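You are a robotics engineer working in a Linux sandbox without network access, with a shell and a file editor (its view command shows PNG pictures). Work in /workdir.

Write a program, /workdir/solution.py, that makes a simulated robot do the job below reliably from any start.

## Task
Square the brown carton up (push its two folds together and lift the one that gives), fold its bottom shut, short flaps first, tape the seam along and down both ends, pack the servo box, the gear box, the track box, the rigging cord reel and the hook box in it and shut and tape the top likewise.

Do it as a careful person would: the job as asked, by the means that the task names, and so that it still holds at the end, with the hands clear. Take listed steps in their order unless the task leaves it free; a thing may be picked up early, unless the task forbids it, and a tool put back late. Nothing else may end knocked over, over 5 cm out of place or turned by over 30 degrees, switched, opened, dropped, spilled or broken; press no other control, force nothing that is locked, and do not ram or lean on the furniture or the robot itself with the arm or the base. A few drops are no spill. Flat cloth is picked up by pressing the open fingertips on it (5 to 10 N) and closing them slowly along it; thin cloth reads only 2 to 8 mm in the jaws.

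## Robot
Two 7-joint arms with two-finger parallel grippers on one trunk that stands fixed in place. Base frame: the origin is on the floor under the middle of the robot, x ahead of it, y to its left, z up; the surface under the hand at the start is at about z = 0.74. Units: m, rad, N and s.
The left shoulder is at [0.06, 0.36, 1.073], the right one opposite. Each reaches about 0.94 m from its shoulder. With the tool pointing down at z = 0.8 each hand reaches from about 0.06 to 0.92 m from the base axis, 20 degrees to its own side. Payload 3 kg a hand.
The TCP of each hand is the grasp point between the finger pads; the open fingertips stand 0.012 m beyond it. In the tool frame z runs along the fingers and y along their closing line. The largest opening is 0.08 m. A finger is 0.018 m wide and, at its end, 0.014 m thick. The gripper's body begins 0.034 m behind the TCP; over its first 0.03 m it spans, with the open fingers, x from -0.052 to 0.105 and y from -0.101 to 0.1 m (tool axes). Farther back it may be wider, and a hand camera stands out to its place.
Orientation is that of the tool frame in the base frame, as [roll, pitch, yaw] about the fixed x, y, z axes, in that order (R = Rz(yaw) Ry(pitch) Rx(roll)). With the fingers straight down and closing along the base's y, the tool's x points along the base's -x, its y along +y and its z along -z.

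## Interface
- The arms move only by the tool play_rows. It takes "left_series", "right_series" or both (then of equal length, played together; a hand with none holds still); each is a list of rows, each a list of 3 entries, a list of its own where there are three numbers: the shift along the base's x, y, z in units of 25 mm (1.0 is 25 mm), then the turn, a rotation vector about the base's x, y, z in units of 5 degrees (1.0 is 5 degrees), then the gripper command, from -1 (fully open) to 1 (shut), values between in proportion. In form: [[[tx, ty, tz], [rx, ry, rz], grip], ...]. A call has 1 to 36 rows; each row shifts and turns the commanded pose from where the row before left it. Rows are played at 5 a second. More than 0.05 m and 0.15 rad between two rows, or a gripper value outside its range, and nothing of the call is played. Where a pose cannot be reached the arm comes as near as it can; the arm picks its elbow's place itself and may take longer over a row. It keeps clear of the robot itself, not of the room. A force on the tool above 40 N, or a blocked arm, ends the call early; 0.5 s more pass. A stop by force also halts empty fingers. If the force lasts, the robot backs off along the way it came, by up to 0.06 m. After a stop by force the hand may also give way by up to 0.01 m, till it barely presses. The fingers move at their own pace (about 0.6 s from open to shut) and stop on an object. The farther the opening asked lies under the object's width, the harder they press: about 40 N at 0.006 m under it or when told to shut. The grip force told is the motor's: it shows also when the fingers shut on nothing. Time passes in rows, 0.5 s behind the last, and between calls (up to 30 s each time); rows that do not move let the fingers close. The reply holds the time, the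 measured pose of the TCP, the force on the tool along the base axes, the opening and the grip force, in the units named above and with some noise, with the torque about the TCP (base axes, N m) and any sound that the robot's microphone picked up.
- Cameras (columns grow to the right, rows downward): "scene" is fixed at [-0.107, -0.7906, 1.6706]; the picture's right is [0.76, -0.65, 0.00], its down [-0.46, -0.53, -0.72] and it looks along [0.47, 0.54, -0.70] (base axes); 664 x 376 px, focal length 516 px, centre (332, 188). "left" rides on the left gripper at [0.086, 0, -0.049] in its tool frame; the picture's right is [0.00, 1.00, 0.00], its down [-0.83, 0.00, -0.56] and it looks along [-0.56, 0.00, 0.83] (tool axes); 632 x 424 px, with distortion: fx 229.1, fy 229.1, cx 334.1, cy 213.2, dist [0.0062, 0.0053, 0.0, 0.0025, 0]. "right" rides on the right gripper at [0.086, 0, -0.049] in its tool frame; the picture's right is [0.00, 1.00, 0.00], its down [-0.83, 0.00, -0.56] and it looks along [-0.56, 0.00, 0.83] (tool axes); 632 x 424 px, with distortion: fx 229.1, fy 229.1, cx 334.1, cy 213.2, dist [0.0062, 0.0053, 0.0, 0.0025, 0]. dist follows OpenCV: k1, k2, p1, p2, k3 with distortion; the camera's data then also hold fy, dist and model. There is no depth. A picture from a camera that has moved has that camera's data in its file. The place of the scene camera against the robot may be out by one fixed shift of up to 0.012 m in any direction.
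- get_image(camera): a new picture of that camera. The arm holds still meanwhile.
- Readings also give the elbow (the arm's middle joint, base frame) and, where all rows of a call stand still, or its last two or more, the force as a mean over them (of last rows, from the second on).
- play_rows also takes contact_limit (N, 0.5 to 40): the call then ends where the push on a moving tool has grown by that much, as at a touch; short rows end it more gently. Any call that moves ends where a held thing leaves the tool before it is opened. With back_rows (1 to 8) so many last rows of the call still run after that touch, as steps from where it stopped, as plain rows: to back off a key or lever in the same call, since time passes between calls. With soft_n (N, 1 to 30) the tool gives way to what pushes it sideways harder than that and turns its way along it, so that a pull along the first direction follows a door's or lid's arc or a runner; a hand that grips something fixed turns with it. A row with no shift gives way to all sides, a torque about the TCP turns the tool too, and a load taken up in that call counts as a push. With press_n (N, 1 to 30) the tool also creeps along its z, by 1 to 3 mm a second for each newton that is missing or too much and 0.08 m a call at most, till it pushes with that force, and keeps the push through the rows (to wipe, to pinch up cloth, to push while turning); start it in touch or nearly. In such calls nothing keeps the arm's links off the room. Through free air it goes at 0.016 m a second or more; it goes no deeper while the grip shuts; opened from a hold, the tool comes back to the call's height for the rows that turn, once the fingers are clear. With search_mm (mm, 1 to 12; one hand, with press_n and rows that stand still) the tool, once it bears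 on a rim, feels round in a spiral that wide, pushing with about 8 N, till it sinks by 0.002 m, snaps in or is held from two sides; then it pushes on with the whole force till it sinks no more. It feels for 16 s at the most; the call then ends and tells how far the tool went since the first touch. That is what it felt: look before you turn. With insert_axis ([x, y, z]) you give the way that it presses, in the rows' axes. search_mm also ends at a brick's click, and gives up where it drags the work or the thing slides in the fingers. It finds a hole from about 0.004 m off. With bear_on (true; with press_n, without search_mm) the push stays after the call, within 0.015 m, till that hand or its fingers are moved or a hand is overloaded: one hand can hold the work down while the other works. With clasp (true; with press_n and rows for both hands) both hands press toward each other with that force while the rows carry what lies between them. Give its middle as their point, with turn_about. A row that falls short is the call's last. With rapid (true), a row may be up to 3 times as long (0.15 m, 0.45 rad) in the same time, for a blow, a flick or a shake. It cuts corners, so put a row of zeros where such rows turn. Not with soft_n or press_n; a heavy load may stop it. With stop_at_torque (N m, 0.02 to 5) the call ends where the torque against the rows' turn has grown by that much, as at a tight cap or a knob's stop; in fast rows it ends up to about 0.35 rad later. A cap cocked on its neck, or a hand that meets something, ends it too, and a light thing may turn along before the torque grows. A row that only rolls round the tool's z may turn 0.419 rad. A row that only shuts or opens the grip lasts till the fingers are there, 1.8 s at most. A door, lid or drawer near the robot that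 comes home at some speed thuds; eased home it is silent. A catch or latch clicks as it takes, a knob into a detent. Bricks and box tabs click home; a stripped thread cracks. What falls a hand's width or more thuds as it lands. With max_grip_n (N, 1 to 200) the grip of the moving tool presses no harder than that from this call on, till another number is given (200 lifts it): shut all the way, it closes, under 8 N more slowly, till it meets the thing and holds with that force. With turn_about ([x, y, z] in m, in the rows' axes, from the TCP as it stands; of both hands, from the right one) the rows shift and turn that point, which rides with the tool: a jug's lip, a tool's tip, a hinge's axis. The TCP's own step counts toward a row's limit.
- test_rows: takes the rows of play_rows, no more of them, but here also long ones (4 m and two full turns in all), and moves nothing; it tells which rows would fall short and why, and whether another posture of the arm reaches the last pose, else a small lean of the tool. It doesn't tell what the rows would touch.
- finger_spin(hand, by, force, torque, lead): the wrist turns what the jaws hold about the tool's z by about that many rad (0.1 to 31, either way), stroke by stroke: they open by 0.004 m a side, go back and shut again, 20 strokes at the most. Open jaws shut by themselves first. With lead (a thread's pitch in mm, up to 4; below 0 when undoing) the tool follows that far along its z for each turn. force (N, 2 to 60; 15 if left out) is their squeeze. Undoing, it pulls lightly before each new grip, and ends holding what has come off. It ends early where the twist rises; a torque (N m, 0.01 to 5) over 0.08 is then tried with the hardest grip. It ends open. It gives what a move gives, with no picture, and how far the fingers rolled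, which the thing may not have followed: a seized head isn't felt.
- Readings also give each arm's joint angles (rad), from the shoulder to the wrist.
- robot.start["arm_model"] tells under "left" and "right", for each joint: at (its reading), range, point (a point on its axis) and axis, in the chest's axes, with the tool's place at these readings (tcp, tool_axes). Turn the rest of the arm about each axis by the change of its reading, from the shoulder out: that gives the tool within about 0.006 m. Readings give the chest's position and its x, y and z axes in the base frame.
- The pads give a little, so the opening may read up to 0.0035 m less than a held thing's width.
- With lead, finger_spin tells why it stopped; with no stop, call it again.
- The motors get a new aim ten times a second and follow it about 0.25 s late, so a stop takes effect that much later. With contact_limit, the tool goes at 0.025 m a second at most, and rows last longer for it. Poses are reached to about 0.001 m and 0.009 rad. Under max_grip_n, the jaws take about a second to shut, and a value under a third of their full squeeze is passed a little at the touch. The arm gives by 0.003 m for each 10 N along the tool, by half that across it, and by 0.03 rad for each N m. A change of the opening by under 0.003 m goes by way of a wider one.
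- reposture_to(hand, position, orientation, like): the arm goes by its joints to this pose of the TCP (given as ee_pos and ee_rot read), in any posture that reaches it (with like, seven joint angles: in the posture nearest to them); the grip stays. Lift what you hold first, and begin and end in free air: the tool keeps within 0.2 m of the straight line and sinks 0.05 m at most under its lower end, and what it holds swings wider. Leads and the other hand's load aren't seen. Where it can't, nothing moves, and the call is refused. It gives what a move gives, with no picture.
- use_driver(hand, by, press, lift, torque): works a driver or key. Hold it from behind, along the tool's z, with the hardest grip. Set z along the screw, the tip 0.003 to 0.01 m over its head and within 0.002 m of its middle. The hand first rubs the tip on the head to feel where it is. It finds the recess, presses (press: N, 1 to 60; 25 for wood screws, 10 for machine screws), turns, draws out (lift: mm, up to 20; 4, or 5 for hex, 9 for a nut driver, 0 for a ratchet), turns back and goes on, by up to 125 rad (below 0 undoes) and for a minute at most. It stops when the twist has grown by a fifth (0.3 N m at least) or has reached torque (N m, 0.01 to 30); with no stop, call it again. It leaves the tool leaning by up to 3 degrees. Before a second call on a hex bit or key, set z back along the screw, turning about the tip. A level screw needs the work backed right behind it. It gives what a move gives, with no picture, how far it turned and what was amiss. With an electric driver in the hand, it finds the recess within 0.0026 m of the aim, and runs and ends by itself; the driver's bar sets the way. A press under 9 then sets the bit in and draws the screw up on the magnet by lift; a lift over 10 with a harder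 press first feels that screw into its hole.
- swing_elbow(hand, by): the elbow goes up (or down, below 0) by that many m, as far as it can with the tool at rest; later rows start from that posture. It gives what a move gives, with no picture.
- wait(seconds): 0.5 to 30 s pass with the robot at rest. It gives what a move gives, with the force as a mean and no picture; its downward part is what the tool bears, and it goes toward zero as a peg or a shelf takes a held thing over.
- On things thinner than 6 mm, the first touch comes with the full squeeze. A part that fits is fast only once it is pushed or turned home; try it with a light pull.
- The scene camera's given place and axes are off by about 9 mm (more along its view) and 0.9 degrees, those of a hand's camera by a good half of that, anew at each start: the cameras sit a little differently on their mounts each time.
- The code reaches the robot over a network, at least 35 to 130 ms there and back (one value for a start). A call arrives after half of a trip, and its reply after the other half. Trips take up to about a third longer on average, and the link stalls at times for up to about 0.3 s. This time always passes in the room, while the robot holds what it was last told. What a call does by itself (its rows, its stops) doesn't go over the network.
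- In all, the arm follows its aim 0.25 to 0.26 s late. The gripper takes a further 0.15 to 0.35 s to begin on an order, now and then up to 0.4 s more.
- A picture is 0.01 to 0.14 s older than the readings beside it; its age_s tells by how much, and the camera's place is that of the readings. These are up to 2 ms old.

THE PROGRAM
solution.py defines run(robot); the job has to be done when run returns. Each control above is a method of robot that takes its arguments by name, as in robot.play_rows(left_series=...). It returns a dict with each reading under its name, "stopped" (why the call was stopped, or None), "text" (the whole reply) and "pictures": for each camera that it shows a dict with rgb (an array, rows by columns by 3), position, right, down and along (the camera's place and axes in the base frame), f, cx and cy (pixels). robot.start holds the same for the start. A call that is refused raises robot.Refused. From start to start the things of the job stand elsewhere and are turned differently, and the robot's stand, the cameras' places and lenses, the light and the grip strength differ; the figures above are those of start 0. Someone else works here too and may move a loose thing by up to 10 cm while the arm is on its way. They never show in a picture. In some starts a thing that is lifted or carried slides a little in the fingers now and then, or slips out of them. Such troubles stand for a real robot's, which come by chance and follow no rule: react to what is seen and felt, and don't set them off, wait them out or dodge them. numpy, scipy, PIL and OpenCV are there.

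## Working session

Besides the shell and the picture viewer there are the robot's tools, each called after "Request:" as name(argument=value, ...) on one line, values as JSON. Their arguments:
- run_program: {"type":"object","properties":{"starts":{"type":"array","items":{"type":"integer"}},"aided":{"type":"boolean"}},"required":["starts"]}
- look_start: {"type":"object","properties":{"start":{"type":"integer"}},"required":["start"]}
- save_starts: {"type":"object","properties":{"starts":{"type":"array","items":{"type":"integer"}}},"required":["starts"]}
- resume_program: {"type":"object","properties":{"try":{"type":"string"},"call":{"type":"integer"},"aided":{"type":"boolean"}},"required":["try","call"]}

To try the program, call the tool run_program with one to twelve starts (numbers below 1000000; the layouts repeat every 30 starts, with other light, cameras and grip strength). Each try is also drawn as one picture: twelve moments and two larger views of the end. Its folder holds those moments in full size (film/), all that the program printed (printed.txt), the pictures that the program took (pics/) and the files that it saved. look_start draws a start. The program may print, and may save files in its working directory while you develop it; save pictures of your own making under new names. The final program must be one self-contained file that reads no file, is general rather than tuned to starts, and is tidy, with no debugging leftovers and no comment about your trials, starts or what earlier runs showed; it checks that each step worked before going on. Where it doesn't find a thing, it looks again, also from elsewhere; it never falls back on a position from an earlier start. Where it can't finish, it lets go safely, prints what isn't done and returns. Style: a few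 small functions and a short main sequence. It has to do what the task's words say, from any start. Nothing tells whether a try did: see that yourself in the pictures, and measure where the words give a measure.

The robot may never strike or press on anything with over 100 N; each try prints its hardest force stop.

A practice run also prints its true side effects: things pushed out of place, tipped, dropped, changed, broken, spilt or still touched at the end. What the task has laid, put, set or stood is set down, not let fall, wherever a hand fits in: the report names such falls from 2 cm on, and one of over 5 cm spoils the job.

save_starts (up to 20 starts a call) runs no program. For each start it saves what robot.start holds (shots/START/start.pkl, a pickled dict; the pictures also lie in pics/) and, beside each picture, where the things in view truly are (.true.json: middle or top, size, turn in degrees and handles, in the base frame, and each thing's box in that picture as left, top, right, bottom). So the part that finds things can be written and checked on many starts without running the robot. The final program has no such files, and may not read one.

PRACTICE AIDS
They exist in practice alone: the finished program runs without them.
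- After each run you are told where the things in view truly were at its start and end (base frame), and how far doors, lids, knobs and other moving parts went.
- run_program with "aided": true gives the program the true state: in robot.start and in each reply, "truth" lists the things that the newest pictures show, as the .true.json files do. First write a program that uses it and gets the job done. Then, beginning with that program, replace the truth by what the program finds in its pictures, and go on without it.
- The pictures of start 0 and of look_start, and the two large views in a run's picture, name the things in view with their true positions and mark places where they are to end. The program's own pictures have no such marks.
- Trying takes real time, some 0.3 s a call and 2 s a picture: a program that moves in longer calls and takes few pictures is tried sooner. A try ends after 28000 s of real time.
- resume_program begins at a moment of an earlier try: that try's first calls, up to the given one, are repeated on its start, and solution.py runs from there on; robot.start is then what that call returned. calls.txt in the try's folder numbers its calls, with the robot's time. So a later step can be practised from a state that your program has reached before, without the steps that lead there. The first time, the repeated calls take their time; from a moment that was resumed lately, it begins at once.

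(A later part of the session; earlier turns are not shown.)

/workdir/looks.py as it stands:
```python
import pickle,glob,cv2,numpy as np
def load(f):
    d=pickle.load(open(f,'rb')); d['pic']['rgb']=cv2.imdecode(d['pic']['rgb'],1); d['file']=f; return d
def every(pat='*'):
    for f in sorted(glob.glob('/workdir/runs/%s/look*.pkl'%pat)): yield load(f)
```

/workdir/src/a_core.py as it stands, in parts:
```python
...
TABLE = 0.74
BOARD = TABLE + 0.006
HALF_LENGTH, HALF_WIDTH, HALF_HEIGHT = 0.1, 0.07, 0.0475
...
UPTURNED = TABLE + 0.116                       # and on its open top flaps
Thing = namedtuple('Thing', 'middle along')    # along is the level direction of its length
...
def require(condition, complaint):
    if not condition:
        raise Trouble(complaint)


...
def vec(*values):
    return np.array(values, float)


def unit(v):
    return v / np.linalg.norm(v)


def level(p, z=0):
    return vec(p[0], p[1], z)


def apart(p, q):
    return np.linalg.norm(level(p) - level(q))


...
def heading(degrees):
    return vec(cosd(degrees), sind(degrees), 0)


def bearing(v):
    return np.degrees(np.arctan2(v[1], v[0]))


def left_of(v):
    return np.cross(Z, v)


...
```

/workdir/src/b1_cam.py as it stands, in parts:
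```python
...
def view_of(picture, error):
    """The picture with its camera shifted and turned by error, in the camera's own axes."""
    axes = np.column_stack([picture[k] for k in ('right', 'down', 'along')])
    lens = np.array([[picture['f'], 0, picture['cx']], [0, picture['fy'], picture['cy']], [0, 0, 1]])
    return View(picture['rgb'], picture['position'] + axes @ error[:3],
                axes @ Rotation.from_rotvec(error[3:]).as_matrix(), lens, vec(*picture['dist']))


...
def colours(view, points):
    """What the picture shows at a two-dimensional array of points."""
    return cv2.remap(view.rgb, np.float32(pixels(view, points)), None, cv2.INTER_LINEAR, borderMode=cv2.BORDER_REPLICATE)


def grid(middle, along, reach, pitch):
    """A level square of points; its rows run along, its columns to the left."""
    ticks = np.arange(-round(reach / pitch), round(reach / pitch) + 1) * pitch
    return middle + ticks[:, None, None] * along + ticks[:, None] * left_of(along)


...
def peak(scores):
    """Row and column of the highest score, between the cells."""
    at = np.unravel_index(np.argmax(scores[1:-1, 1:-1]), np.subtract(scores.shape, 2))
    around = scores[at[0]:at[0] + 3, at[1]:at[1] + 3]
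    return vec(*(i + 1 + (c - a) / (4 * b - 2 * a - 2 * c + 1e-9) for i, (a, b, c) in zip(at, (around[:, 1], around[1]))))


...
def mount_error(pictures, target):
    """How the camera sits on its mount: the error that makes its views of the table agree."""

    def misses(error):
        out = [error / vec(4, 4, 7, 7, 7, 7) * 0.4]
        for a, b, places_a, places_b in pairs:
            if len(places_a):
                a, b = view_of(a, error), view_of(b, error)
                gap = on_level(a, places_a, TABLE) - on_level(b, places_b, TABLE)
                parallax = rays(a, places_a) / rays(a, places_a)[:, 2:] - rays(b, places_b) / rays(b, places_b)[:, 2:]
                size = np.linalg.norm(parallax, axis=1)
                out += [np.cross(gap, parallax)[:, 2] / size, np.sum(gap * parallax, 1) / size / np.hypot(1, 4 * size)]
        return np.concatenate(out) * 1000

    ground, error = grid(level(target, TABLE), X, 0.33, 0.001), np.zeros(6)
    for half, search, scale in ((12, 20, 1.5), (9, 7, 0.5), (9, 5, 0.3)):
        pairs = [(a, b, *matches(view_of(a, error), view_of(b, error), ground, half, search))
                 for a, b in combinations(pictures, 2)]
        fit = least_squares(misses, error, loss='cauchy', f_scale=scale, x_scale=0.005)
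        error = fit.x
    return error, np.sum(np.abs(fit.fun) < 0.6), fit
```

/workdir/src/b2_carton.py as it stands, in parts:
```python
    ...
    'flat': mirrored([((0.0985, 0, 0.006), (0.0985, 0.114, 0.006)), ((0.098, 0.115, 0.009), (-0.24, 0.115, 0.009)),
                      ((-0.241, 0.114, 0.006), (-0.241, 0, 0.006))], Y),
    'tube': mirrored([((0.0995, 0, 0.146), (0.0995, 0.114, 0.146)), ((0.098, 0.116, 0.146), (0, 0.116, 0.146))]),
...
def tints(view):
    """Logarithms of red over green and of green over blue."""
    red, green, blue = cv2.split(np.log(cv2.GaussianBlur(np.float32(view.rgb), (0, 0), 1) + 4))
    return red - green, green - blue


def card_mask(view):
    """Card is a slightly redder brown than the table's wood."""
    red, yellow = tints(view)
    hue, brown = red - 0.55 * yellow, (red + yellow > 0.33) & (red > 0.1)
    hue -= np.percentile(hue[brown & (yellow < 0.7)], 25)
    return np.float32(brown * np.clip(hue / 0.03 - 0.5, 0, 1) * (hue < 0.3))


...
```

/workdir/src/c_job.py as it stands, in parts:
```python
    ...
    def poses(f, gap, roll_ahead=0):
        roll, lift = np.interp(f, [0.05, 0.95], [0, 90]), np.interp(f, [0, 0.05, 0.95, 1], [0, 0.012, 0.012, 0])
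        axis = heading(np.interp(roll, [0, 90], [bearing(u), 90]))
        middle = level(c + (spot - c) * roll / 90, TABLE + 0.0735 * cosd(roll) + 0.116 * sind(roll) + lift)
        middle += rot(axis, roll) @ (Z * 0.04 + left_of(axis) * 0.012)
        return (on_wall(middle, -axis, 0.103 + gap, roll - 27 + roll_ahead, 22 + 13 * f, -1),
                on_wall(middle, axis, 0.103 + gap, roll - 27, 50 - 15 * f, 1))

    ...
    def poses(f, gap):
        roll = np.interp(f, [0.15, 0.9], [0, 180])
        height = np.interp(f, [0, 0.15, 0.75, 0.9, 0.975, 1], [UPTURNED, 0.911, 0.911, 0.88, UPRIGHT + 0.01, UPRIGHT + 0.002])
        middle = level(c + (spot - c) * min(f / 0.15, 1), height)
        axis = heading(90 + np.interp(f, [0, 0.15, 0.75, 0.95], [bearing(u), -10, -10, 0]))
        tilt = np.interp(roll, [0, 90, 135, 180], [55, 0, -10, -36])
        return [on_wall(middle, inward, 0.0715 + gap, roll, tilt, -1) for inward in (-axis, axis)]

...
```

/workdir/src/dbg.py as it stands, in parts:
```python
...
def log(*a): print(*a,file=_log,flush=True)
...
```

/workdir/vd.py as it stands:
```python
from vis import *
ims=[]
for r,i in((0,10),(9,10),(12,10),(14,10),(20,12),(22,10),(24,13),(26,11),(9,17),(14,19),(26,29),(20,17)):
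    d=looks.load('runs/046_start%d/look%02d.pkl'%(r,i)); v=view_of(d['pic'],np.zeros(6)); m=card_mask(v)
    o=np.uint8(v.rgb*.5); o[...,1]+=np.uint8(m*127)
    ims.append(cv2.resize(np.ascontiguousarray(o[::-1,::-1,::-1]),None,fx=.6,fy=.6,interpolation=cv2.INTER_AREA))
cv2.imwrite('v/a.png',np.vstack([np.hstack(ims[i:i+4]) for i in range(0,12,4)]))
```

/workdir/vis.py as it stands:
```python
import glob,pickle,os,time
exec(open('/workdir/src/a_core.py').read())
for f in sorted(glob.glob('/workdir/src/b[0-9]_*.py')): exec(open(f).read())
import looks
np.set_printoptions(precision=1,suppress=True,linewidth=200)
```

View /workdir/v/a.png

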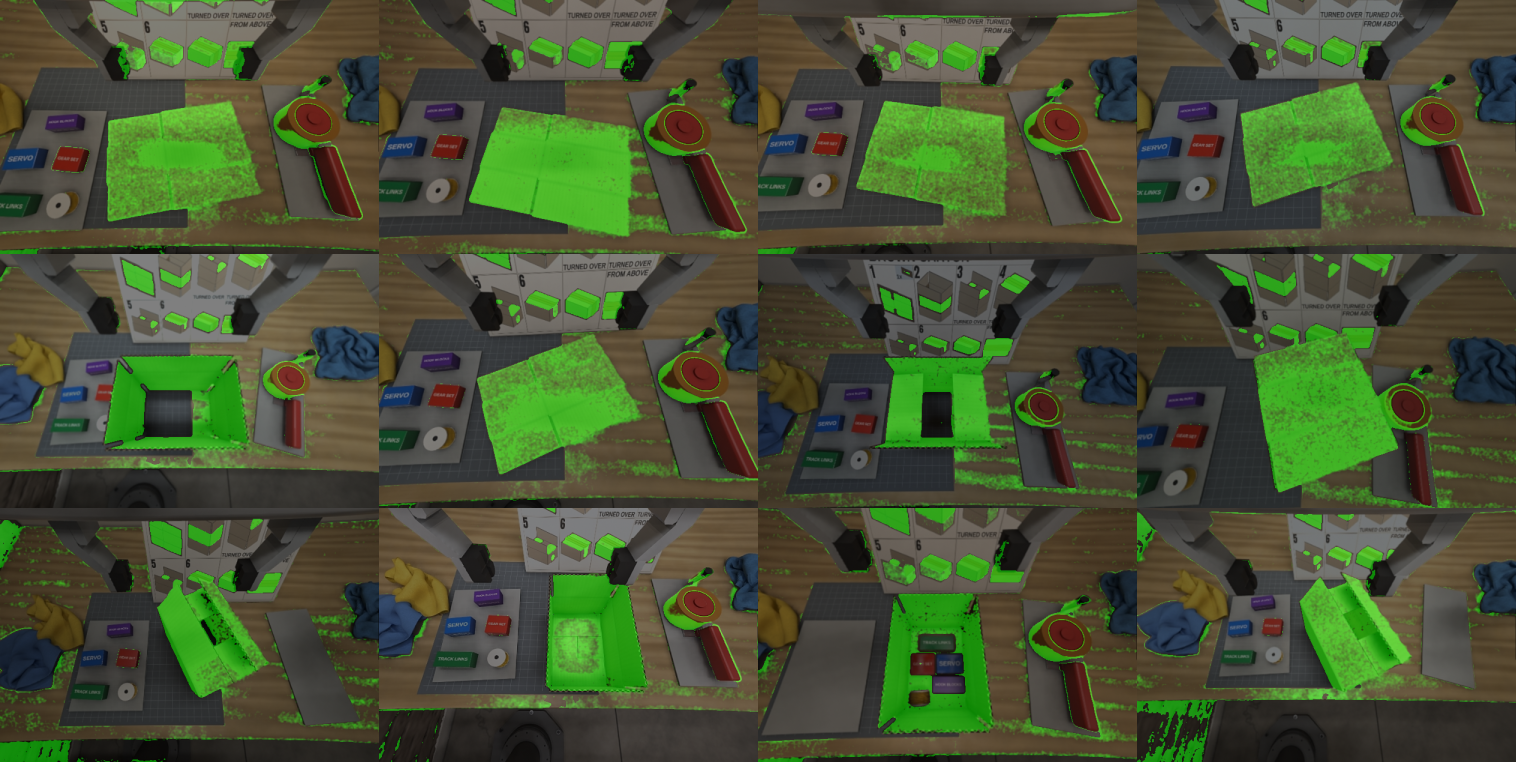

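```bash
cd /workdir; cat > vd2.py <<'E'
from vis import *
E=pickle.load(open('v/cal.pkl','rb')); ims=[]
for r,i in((0,10),(9,10),(12,10),(14,10),(24,10),(26,11),(9,17),(20,17)):
    run='046_start%d'%r; d=looks.load('runs/%s/look%02d.pkl'%(run,i)); v=view_of(d['pic'],E[run,d['hand']]); c,u=d['true']
    l=np.log(cv2.GaussianBlur(np.float32(v.rgb),(0,0),1.5)+4); T=np.dstack([l[...,0]-l[...,1],l[...,1]-l[...,2]]); vv=v._replace(rgb=T)
    im=np.full((400,450,3),255,np.uint8); g=grid(c+Z*{'flat':.01,'tube':.146,'roof':.06}[d['kind']]-u*.07*(d['kind']=='flat'),u,.1 if d['kind']!='roof' else .06,.002)
    for P,col in((T[::3,::3],(0,0,0)),(colours(vv,g),(0,0,255))):
        P=P.reshape(-1,2); x=np.int32((P[:,1]+.2)*500); y=np.int32(400-(P[:,0]+.2)*600); k=(x>=0)&(x<450)&(y>=0)&(y<400); im[y[k],x[k]]=col
    cv2.line(im,(100,0),(100,400),(255,0,0),1); cv2.line(im,(0,280),(450,280),(255,0,0),1); cv2.line(im,(100,280),(400,280-int(.6*.55*600)),(0,160,0),1)
    ims.append(im)
cv2.imwrite('v/a.png',np.vstack([np.hstack(ims[i:i+4]) for i in range(0,8,4)]))
E
python3 vd2.py
```

```text
(no output)
```

View /workdir/v/a.png

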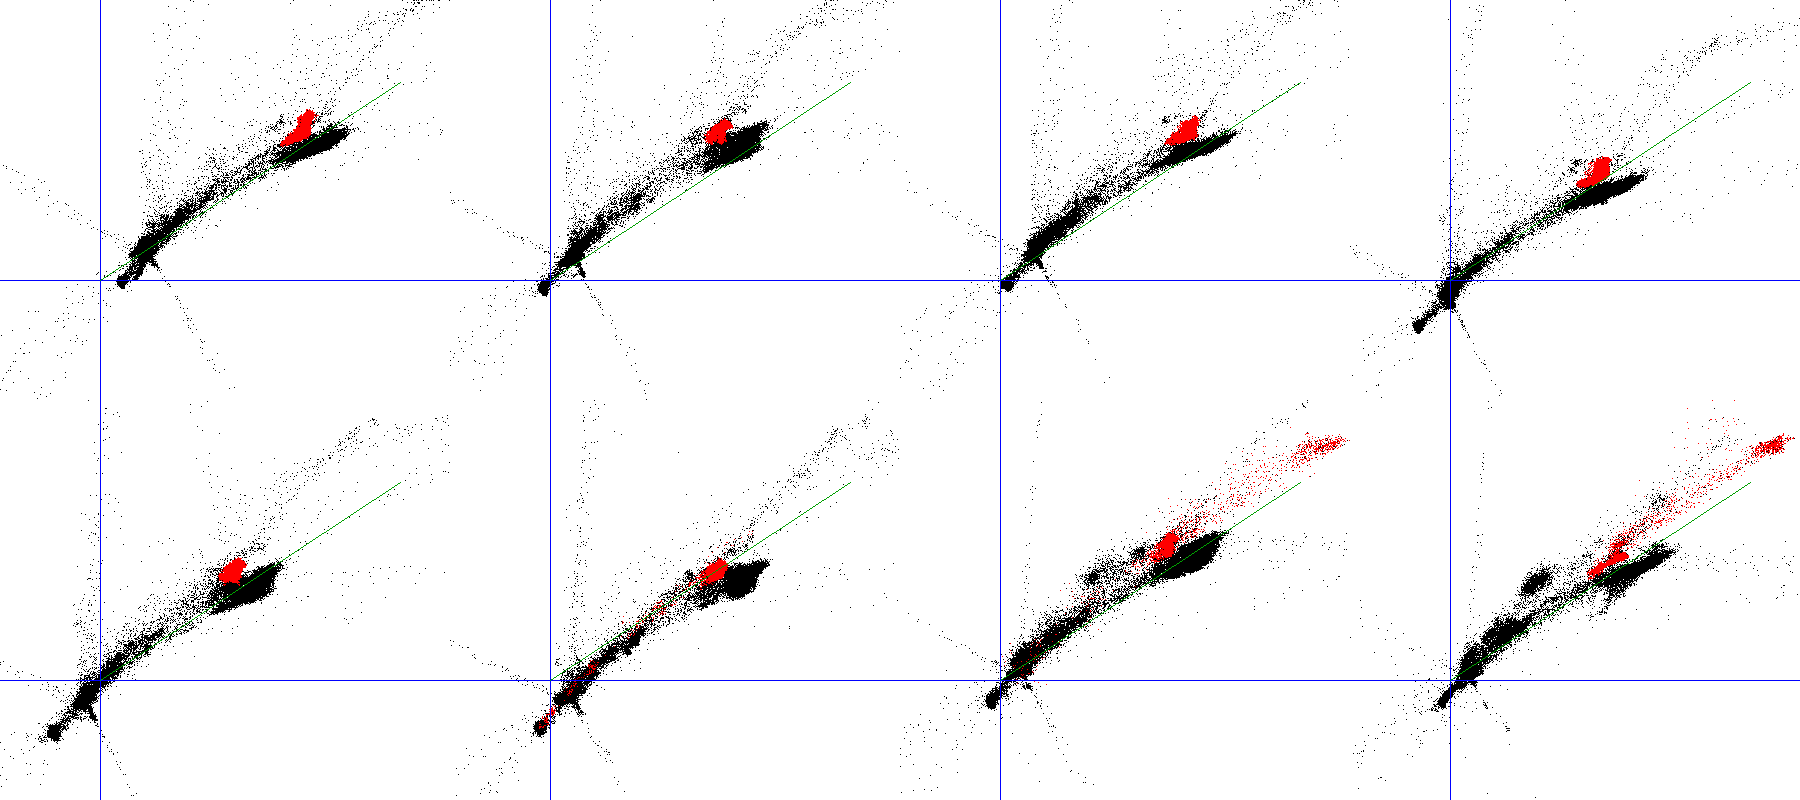

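```bash
cd /workdir; python3 - <<'E'
s=open('src/b2_carton.py').read()
s=s.replace("red - 0.55 * yellow","red - 0.4 * yellow").replace("np.percentile(hue[brown & (yellow < 0.7)], 25)","np.percentile(hue[brown & (yellow < 0.7)], 30)").replace("np.clip(hue / 0.03 - 0.5, 0, 1)","np.clip(hue / 0.022 - 0.35, 0, 1)").replace("(0, 0), 1) + 4","(0, 0), 1.3) + 4")
s=s.replace("""((-0.241, 0.114, 0.006), (-0.241, 0, 0.006))], Y)""","""((-0.2405, 0.114, 0.006), (-0.2405, 0, 0.006)), ((-0.0355, 0.114, 0.012), (-0.0355, 0.049, 0.012)),
                      ((-0.0415, 0.049, 0.012), (-0.0415, 0.114, 0.012))], Y)""")
open('src/b2_carton.py','w').write(s)
E
python3 vd.py; time python3 vf.py
```

```text
flat 8 mean [-1.2  0.9 -0.   1.4  0.5  0.9  3.7] sd [0.8 0.7 0.2] min score 1.32 0.46 0.85
tube 7 mean [-3.4  0.6 -0.2  1.4  0.7  1.   2.2] sd [1.  0.5 0.4] min score 1.41 0.56 0.88
     14/11r [-1.2  0.1  0.1] 1.44 0.74 1.00
open 19 mean [-0.4  0.3 -0.3  1.5  0.7  1.   1.9] sd [0.7 0.6 0.3] min score 1.45 0.50 0.95
half 16 mean [-1.6  0.2 -0.4  1.5  0.7  1.   3.2] sd [1.4 0.6 0.5] min score 1.48 0.64 0.97
     14/13r [ 0.7 -0.1 -0.4] 1.50 0.72 1.00
     24/14r [-3.9  0.2 -1.2] 1.49 0.67 0.97
     26/14r [-3.8  0.5 -1. ] 1.48 0.69 0.97
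roof 16 mean [-1.   0.3  0.1  1.5  0.7  1.   2.2] sd [0.7 0.8 0.4] min score 1.38 0.43 0.92
shut 6 mean [-1.5  0.2 -0.2  1.5  0.8  1.   1.8] sd [0.6 0.3 0.3] min score 1.48 0.68 1.00
real	1m31.967s
user	2m30.349s
sys	0m27.284s
```

View /workdir/v/a.png

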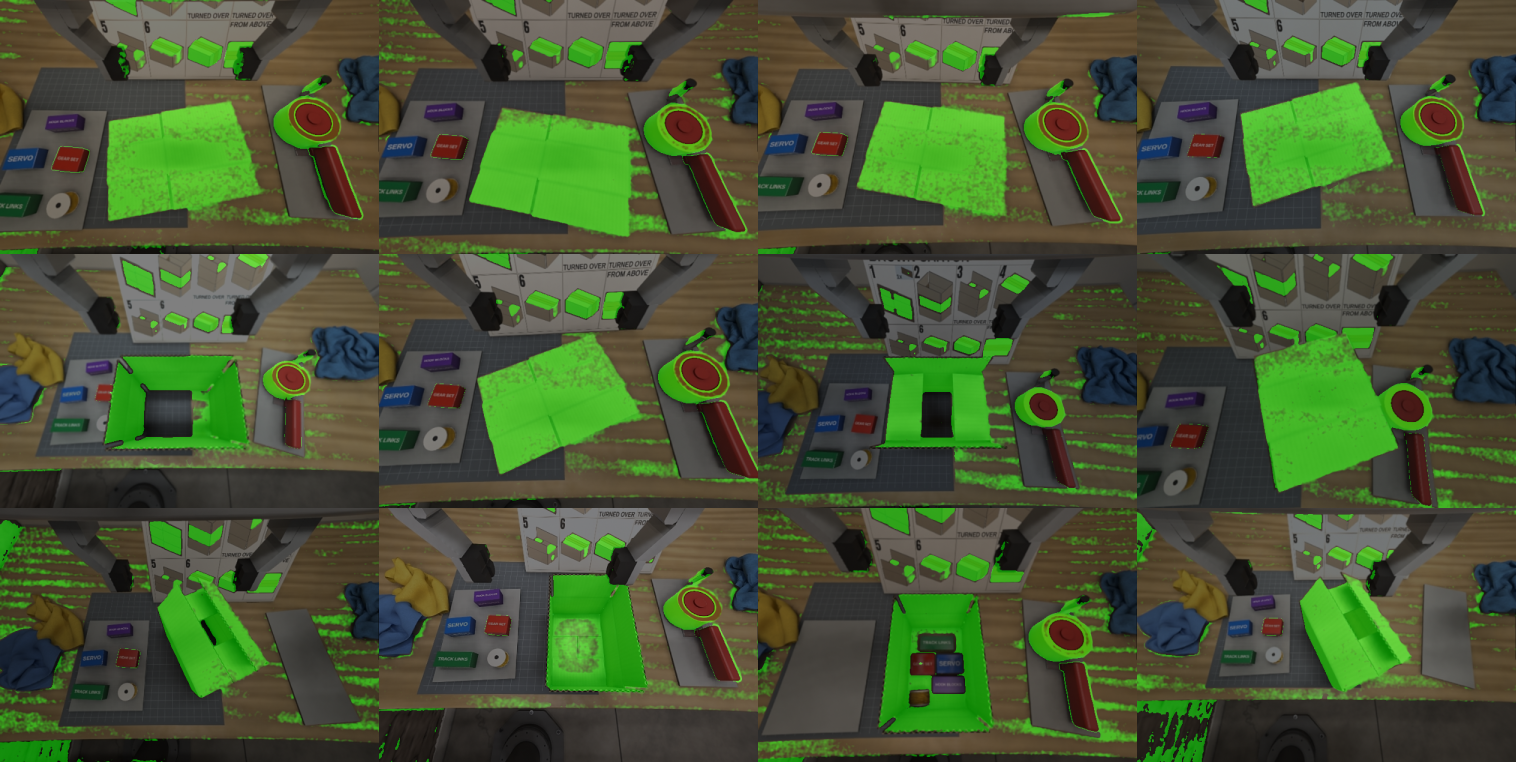

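```bash
cd /workdir; cat > vg.py <<'E'
from vis import *
GO=['servo box','gear box','track box','rigging cord reel','hook box']
ims=[]
fs=[f for f in sorted(glob.glob('runs/04[046]*/look*.pkl'))]
seen=set()
for f in fs:
    d=looks.load(f); key=f.split('/')[1][4:]
    if d['hand']!='left' or key in seen or not(d['kind'] in GO or d['kind']=='calib' and f.endswith('04.pkl')) or 'gear box' not in d['T']: continue
    seen.add(key); v=view_of(d['pic'],np.zeros(6)); c=vec(*d['T']['gear box']['centre'])+Y*.06
    im=colours(v,grid(c,X,.17,.001))[::-1,::-1]; ims.append(im[...,::-1])
    hsv=cv2.cvtColor(np.float32(v.rgb)/255,cv2.COLOR_RGB2HSV); o=key
    for n in GO+['blue bench towel','yellow duster']:
        if n in d['T']:
            t=d['T'][n]; g=grid(level(t['centre'],t['centre'][2]+.013),X,.016,.001); s=colours(v._replace(rgb=hsv),g).reshape(-1,3); s=s[s[:,1]>=np.percentile(s[:,1],60)] if 'reel' not in n else s
            h=(s[:,0]+30)%360-30; o+=' | %s %d %.2f %.2f'%(n[:4],np.median(h),np.median(s[:,1]),np.median(s[:,2]))
    print(o)
while len(ims)%5: ims.append(ims[0]*0)
cv2.imwrite('v/a.png',np.vstack([np.hstack(ims[i:i+5]) for i in range(0,len(ims),5)]))
E
python3 vg.py
```

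```text
start3 | serv 214 0.81 0.57 | gear 5 0.59 0.85 | trac 133 0.49 0.54 | rigg 133 0.02 0.95 | hook 270 0.56 0.56 | blue 216 0.51 0.40 | yell 42 0.79 0.75
start8 | serv 213 0.84 0.50 | gear 6 0.76 0.74 | trac 134 0.64 0.42 | rigg 39 0.09 0.89 | hook 274 0.54 0.52 | blue 215 0.50 0.41 | yell 41 0.81 0.70
start0 | serv 214 0.80 0.56 | gear 7 0.52 0.97 | trac 134 0.56 0.56 | rigg 35 0.00 1.00 | hook 270 0.56 0.69 | blue 215 0.52 0.46 | yell 43 0.78 0.88
start22 | serv 216 0.87 0.57 | gear 2 0.64 0.69 | trac 146 0.80 0.40 | rigg 205 0.08 0.93 | hook 258 0.60 0.56 | blue 217 0.62 0.38 | yell 48 0.70 0.61
start28 | serv 214 0.86 0.49 | gear 5 0.79 0.72 | trac 139 0.69 0.43 | rigg 48 0.04 0.94 | hook 267 0.57 0.56 | blue 216 0.55 0.40 | yell 43 0.79 0.65
start12 | serv 214 0.72 0.87 | gear 6 0.71 0.89 | trac 140 0.55 0.60 | rigg 195 0.04 0.96 | hook 263 0.52 0.76 | blue 214 0.56 0.63
start14 | serv 215 0.73 0.96 | gear 5 0.69 0.99 | trac 141 0.38 0.74 | rigg 207 0.01 1.00 | hook 267 0.58 0.88 | blue 217 0.54 0.66
start20 | serv 214 0.71 0.89 | gear 6 0.69 0.92 | trac 137 0.50 0.63 | rigg 193 0.03 0.96 | hook 267 0.54 0.78 | blue 215 0.52 0.65
start24 | serv 216 0.78 0.63 | gear 3 0.64 0.76 | trac 138 0.63 0.34 | rigg 34 0.08 0.77 | hook 267 0.59 0.51 | blue 217 0.54 0.46
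start26 | serv 214 0.82 0.65 | gear 5 0.76 0.75 | trac 137 0.68 0.44 | rigg 32 0.13 0.94 | hook 270 0.59 0.56
start9 | serv 218 0.64 0.69 | gear 4 0.69 0.80 | trac 138 0.61 0.39 | rigg 38 0.06 0.88 | hook 267 0.59 0.58 | blue 216 0.56 0.36 | yell 41 0.81 0.56
```

View /workdir/v/a.png

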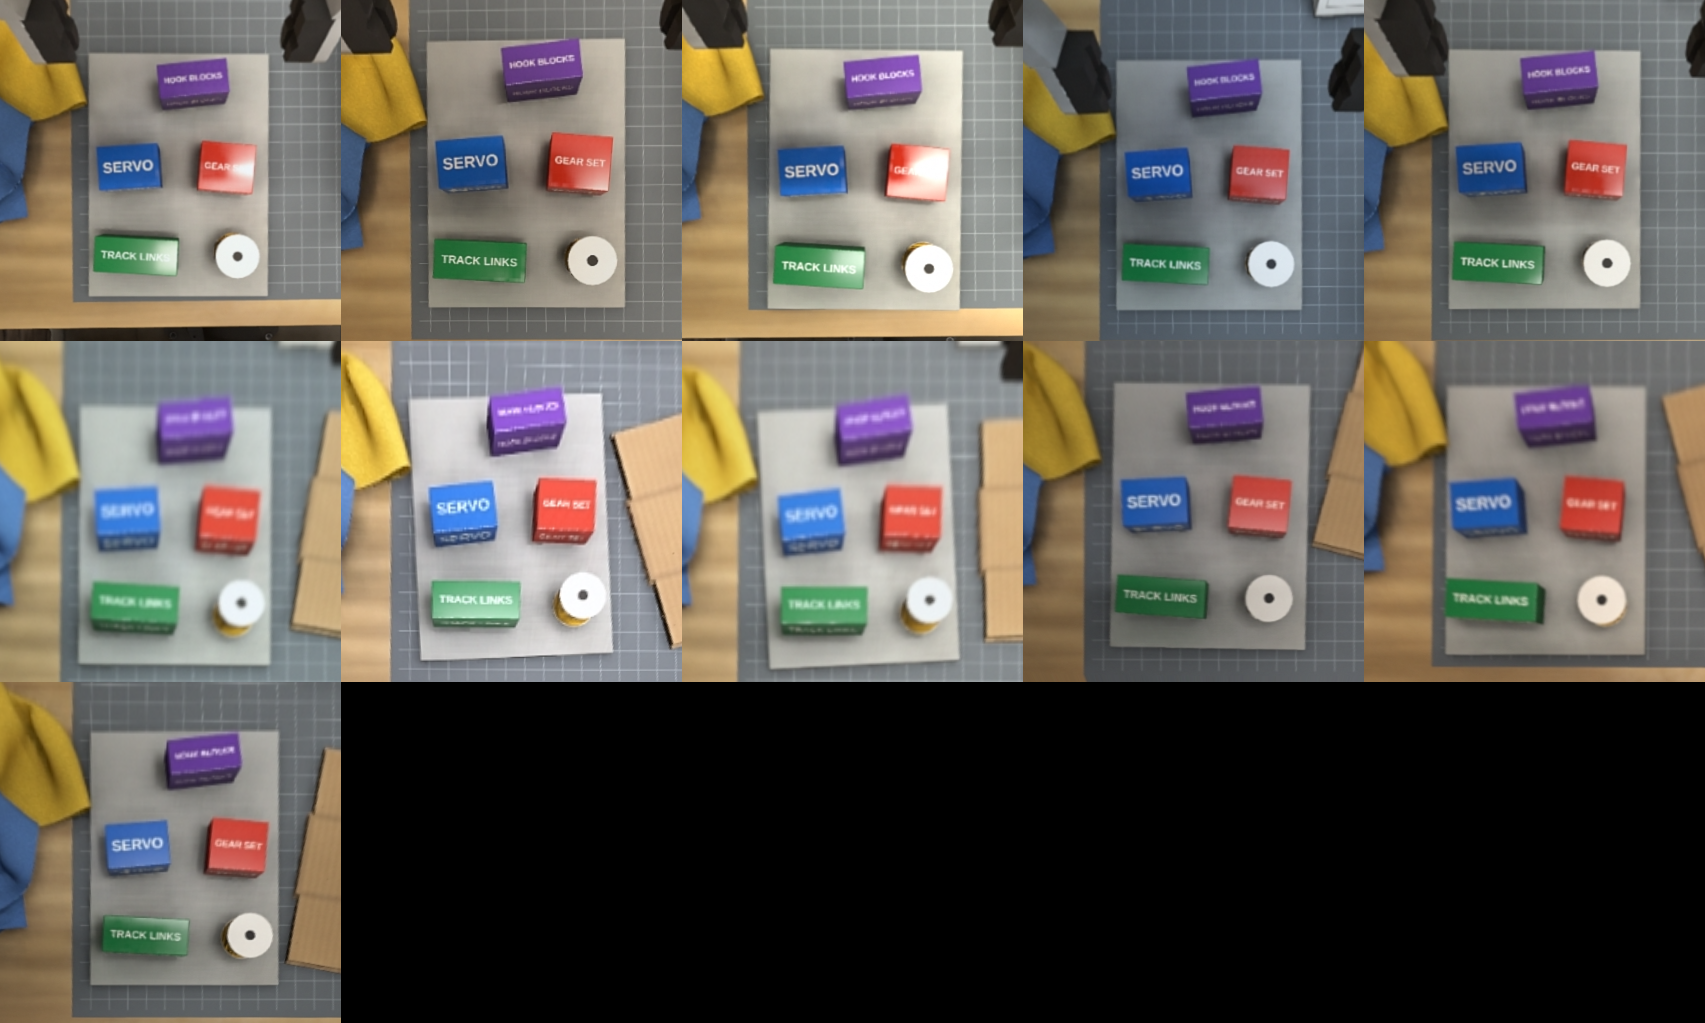

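```bash
cd /workdir; cp -r src src_v2; python3 - <<'E'
s=open('src/b1_cam.py').read()
s=s.replace("""        fit = least_squares(misses, error, loss='cauchy', f_scale=scale, x_scale=0.005)
        error = fit.x
    return error, np.sum(np.abs(fit.fun) < 0.6), fit
""","""        error = least_squares(misses, error, loss='cauchy', f_scale=scale, x_scale=0.005).x
    dbg_log('CAL', (error * 1000).round(1), np.sum(np.abs(misses(error)) < 0.6), len(misses(error)))
    require(np.sum(np.abs(misses(error)) < 0.6) > 150, 'too little of the table shows to set the camera by')
    return error


""")
open('src/b1_cam.py','w').write(s)
E
rm src/b2_carton.py; cat > src/b2_find.py <<'E'
# ---------------------------------------------------------------- finding things in a picture

def mirrored(edges, *mirrors):
    edges = np.array(edges)
    for mirror in mirrors or (X, Y):
        edges = np.concatenate([edges, edges[:, ::-1] * (1 - 2 * mirror)])
    return edges


def polygon(corners):
    return list(zip(corners, corners[1:]))


# The edges that show from above, as (along, across, up) from a thing's middle, with the thing to their left.
LONG_RIM = (0.098, 0.0725, 0.116), (0, 0.0725, 0.116)
LONG_CREASE = (0.098, 0.0725, 0.0475), (0, 0.0725, 0.0475)
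CARTON = {
    'flat': mirrored(polygon([(0.0995, 0, 0.006), (0.0995, 0.115, 0.007), (-0.2395, 0.115, 0.009), (-0.2395, 0, 0.006)])
                     + [((-0.0345, 0.114, 0.012), (-0.0345, 0.049, 0.012)), ((-0.0405, 0.049, 0.012), (-0.0405, 0.114, 0.012))], Y),
    'tube': mirrored(polygon([(0.0995, 0, 0.146), (0.0995, 0.116, 0.146), (0, 0.116, 0.146)])),
    'open': mirrored([LONG_RIM, ((0.1025, 0, 0.1125), (0.1025, 0.066, 0.1125))]),
    'half': mirrored([LONG_RIM, ((0.098, 0.0715, 0.05), (0.098, 0.0715, 0.116)), ((0.1015, 0, 0.044), (0.1015, 0.064, 0.044)),
                      ((0.0325, 0.064, 0.053), (0.0325, 0, 0.053))]),
    'roof': mirrored([LONG_CREASE, ((0.098, 0.024, 0.093), (0.098, 0.07, 0.049)), ((0.031, 0.015, 0.047), (0.031, 0, 0.047))]),
    'taped': mirrored([LONG_CREASE, ((0.1, 0, 0.0475), (0.1, 0.068, 0.0475))])}
LEAFLET = mirrored(polygon([(0.05, 0.21, 0.087), (0, 0.21, 0), (0, 0, 0)]), Y)
GUN = np.array(polygon([vec(0.041, 0.009, 0.029) + heading(a) * 0.038 for a in range(0, 361, 30)])
               + polygon([(-0.04, -0.004, 0.008), (-0.153, -0.004, 0.008), (-0.153, -0.028, 0.008), (-0.04, -0.028, 0.008)]))


def hsv(rgb):
    return cv2.split(cv2.cvtColor(cv2.GaussianBlur(np.float32(rgb) / 255, (0, 0), 1), cv2.COLOR_RGB2HSV))


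def colour_mask(rgb, colour):
    hue, saturation, value = hsv(rgb)
    if colour == 'white':
        return (saturation < 0.3) & (value > 0.7 * np.percentile(value[saturation < 0.3], 97))
    middle, width, least = COLOURS[colour]
    return (np.abs((hue - middle + 180) % 360 - 180) < width) & (saturation > least) & (value > 0.07)


def card_mask(rgb):
    """Card is a slightly redder brown than the table's wood."""
    r, g, b = cv2.split(np.log(cv2.GaussianBlur(np.float32(rgb), (0, 0), 1.3) + 4))
    redness, brown = r - g - 0.4 * (g - b), (r - b > 0.33) & (r - g > 0.1)
    redness -= np.percentile(redness[brown & (g - b < 0.7)], 30)
    return brown * np.clip(redness / 0.022 - 0.35, 0, 1) * (redness < 0.3)


def edge_steps(view, outline, poses, spread, samples):
    """The step in colour and that in the mask across each short piece of the outline, in each pose (x, y, z, bearing)."""
    marks = []
    for a, b in outline:
        pieces = max(1, round(np.linalg.norm(b - a) / 0.035))
        line = a + (b - a) * (np.arange(pieces * samples)[:, None] + 0.5) / (pieces * samples)
        inward = unit(left_of(b - a)) if apart(a, b) else -X * np.sign(a[0])
        marks += np.split(line[:, None] + np.outer((spread, -spread), inward), pieces)
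    turns = Rotation.from_euler('z', -poses[:, 3:], degrees=True).as_matrix()
    seen = colours(view, poses[:, None, :3] + np.reshape(marks, (-1, 3)) @ turns).reshape(len(poses), -1, samples, 2, 4)
    steps = (seen[..., 0, :] - seen[..., 1, :]).mean(2)
    return np.log1p(np.linalg.norm(steps[..., :3] * (1, 3, 2), axis=-1) / 3), steps[..., 3]


def fit_outline(view, mask, outline, guess):
    """The best place for the outline near the guess, and how well it shows there (0 to 2)."""
    pose = vec(*guess.middle, bearing(guess.along))
    layers = np.dstack([cv2.cvtColor(np.float32(view.rgb) / 255, cv2.COLOR_RGB2Lab), np.float32(mask)])
    view = view._replace(rgb=cv2.GaussianBlur(layers, (0, 0), 1))
    for step, count, spread, samples, weight in ((0.005, 26, 0.005, 2, 5), (0.001, 6, 0.0025, 6, 1), (0.0003, 4, 0.002, 10, 0)):
        ticks = np.arange(-count, count + 1) * step
        shifts = np.array([(x, y, 0, 0) for x in ticks for y in ticks])
        tried = [pose + shifts + (0, 0, 0, turn) for turn in ticks * 700 if abs(turn) < 46]
        scores = [np.dot((1, weight), np.mean(edge_steps(view, outline, p, spread, samples), -1)) for p in tried]
        pose = np.concatenate(tried)[np.argmax(scores)]
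    colour, masked = edge_steps(view, outline, pose[None], 0.004, 10)
    return Thing(pose[:3], heading(pose[3])), masked.mean() + np.mean((colour > 1.2) | (masked > 0.4))


def find_outline(view, colour, outline, guess):
    thing, score = fit_outline(view, colour_mask(view.rgb, colour), outline, guess)
    dbg_score(colour, score)
    return thing if score > 1.2 else None


def taped_share(view, carton):
    """How much of the seam is covered by tape, which is a stronger colour than the card beside it or else glares."""
    points = grid(carton.middle + Z * HALF_HEIGHT, carton.along, 0.09, 0.005)
    _, saturation, value = hsv(colours(view, points))
    seam, beside = [16, 17, 19, 20], [8, 9, 27, 28]
    stronger, brighter = (layer[:, seam].min(1) / layer[:, beside].mean(1) for layer in (saturation, value))
    return np.mean(((stronger > 1.2) & (brighter > 0.6)) | (brighter > 1.12))


def find_carton(view, guesses):
    """The guess (a Carton) that fits the picture best, moved to where it shows."""
    best, least = None, 1.1
    for guess in guesses:
        thing, score = fit_outline(view, card_mask(view.rgb), CARTON[guess.state], guess)
        dbg_score(guess.state, score, guess.state == 'taped' and taped_share(view, thing))
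        if guess.state == 'taped':
            score += 0.5 if taped_share(view, thing) > 0.7 else -1
        if score > least:
            best, least = Carton(*thing, guess.state), score
    return best


def find_block(view, colour, size, near, reach):
    """A block of this colour and about this size within reach of near, and its width."""
    ground = grid(level(near, BOARD + size[2] / 2), X, reach, 0.001)
    mask = np.uint8(colour_mask(colours(view, ground), colour))
    mask = cv2.morphologyEx(cv2.morphologyEx(mask, cv2.MORPH_OPEN, np.ones((3, 3))), cv2.MORPH_CLOSE, np.ones((7, 7)))
    best, least = None, np.inf
    for blob in cv2.findContours(mask, cv2.RETR_EXTERNAL, cv2.CHAIN_APPROX_SIMPLE)[0]:
        corners = cv2.boxPoints(cv2.minAreaRect(blob))[:, ::-1] * 0.001
        short, long = sorted((level(corners[1] - corners[0]), level(corners[2] - corners[1])), key=np.linalg.norm)
        length, width = np.linalg.norm(long), np.linalg.norm(short)
        if size[0] - 0.008 < length < size[0] + 0.045 and size[2] - 0.008 < width < size[1] + 0.03:
            misfit = abs(length - size[0]) + abs(width - size[1]) + 0.1 * (1 - cv2.contourArea(blob) / length / width / 1e6)
            if misfit < least:
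                along = max((long, short), key=lambda side: abs(unit(side)[1])) if size[0] < 1.2 * size[1] else long
                best, least = Thing(ground[0, 0] + level(corners.mean(0)), unit(along)), misfit
    return best


def find_disc(view, size, near, reach):
    """The white flange of a standing reel, by its dark hole."""
    ground = grid(level(near, BOARD + size[2]), X, reach, 0.001)
    radius = np.hypot(*np.mgrid[-26:27, -26:27]) * 0.001
    pattern = np.float32(np.interp(radius, [0.004, 0.006, size[0] / 2 - 0.001, size[0] / 2 + 0.001], [0.2, 1, 1, 0.75]))
    scores = cv2.matchTemplate(np.float32(colours(view, ground).min(2)), pattern, cv2.TM_CCOEFF_NORMED)
    dbg_score('disc', scores.max())
    return Thing(ground[26, 26] + level(peak(scores)) * 0.001, Y) if scores.max() > 0.6 else None


def find_good(view, good, near, reach):
    found = find_disc(view, good.size, near, reach) if good.colour == 'yellow' else None
    return found or find_block(view, good.colour, good.size, near, reach)


E
cat > vh.py <<'E'
from vis import *
import sys
from multiprocessing import Pool
cv2.setNumThreads(1)
Carton=namedtuple('Carton','middle along state'); Good=namedtuple('Good','colour size')
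COLOURS={'red':(3,14,0.4),'yellow':(43,9,0.65),'green':(140,25,0.27),'blue':(216,13,0.5),'purple':(268,22,0.3)}
GO={'servo box':Good('blue',(.062,.044,.026)),'gear box':Good('red',(.056,.05,.024)),'track box':Good('green',(.084,.036,.028)),'rigging cord reel':Good('yellow',(.044,.044,.028)),'hook box':Good('purple',(.07,.034,.03))}
S=[]
def dbg_score(*a): S.append(a)
E=pickle.load(open('v/cal.pkl','rb'))
def one(f):
    d=looks.load(f); run=f.split('/')[-2]; v=view_of(d['pic'],E.get((run,d['hand']),np.zeros(6))); k=d['kind']; S.clear(); tag=run[:3]+'/'+run[9:]+'/'+f[-6:-4]; cal=(run,d['hand']) in E
    err=lambda th,c,u:th and vec((th.middle-c)@u*1000,(th.middle-c)@left_of(u)*1000,(bearing(th.along)-bearing(u)+90)%180-90)
    if k=='leaflet': c=d['true'][0]; return 'leaflet',tag,err(find_outline(v,'white',LEAFLET,Thing(vec(.73,-.2,TABLE),X)),c,X),'%.2f'%S[0][1]
    if k=='gun': c,u=d['true']; return 'gun',tag,err(find_outline(v,'red',GUN,Thing(level(d['prior'][0],.775),X)),c,u),'%.2f'%S[0][1],cal
    if k in('shut','roof') or k=='open' and d['true'][0][2]<.8:
        c,u=d['true']; return 'tape',k,'%.2f'%taped_share(v,Thing(level(c,UPTURNED) if k=='open' else c,u))
    if k in GO:
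        o=[]
        for n,g in GO.items():
            t=d['T'].get(n)
            if t and t['centre'][1]>d['T']['goods board']['centre'][1]-.15: o.append(err(find_good(v,g,vec(*d['T']['goods board']['centre']),.25),vec(*t['centre']),heading(t['yaw'])))
        return 'goods',tag,*o,S
if __name__=='__main__':
    R=[r for r in Pool(2).map(one,sorted(glob.glob('runs/04[046]*/look*.pkl'))) if r and r[0] in sys.argv[1:]]
    for r in sorted(R,key=lambda r:r[0]):
        if r[0]!='tape': print(*r)
    for k in('shut','roof','open'): print(k,*[r[2] for r in R if r[1]==k])
E
time python3 vh.py leaflet gun tape goods 2>&1 | cut -c1-170
```

```text
multiprocessing.pool.RemoteTraceback: 
"""
Traceback (most recent call last):
  File "/workdir/vh.py", line 22, in one
    if t and t['centre'][1]>d['T']['goods board']['centre'][1]-.15: o.append(err(find_good(v,g,vec(*d['T']['goods board']['centre']),.25),vec(*t['centre']),heading(t['yaw
                                                                                 ~~~~~~~~~^^^^^^^^^^^^^^^^^^^^^^^^^^^^^^^^^^^^^^^^^^^^^^^
  File "<string>", line 138, in find_good
  File "<string>", line 111, in find_block
  File "<string>", line 39, in colour_mask
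NameError: name 'COLOURS' is not defined
"""

The above exception was the direct cause of the following exception:

Traceback (most recent call last):
  File "/workdir/vh.py", line 25, in <module>
    R=[r for r in Pool(2).map(one,sorted(glob.glob('runs/04[046]*/look*.pkl'))) if r and r[0] in sys.argv[1:]]
                  ~~~~~~~~~~~^^^^^^^^^^^^^^^^^^^^^^^^^^^^^^^^^^^^^^^^^^^^^^^^^^
NameError: name 'COLOURS' is not defined
real	0m6.395s
user	0m7.005s
sys	0m1.593s
```

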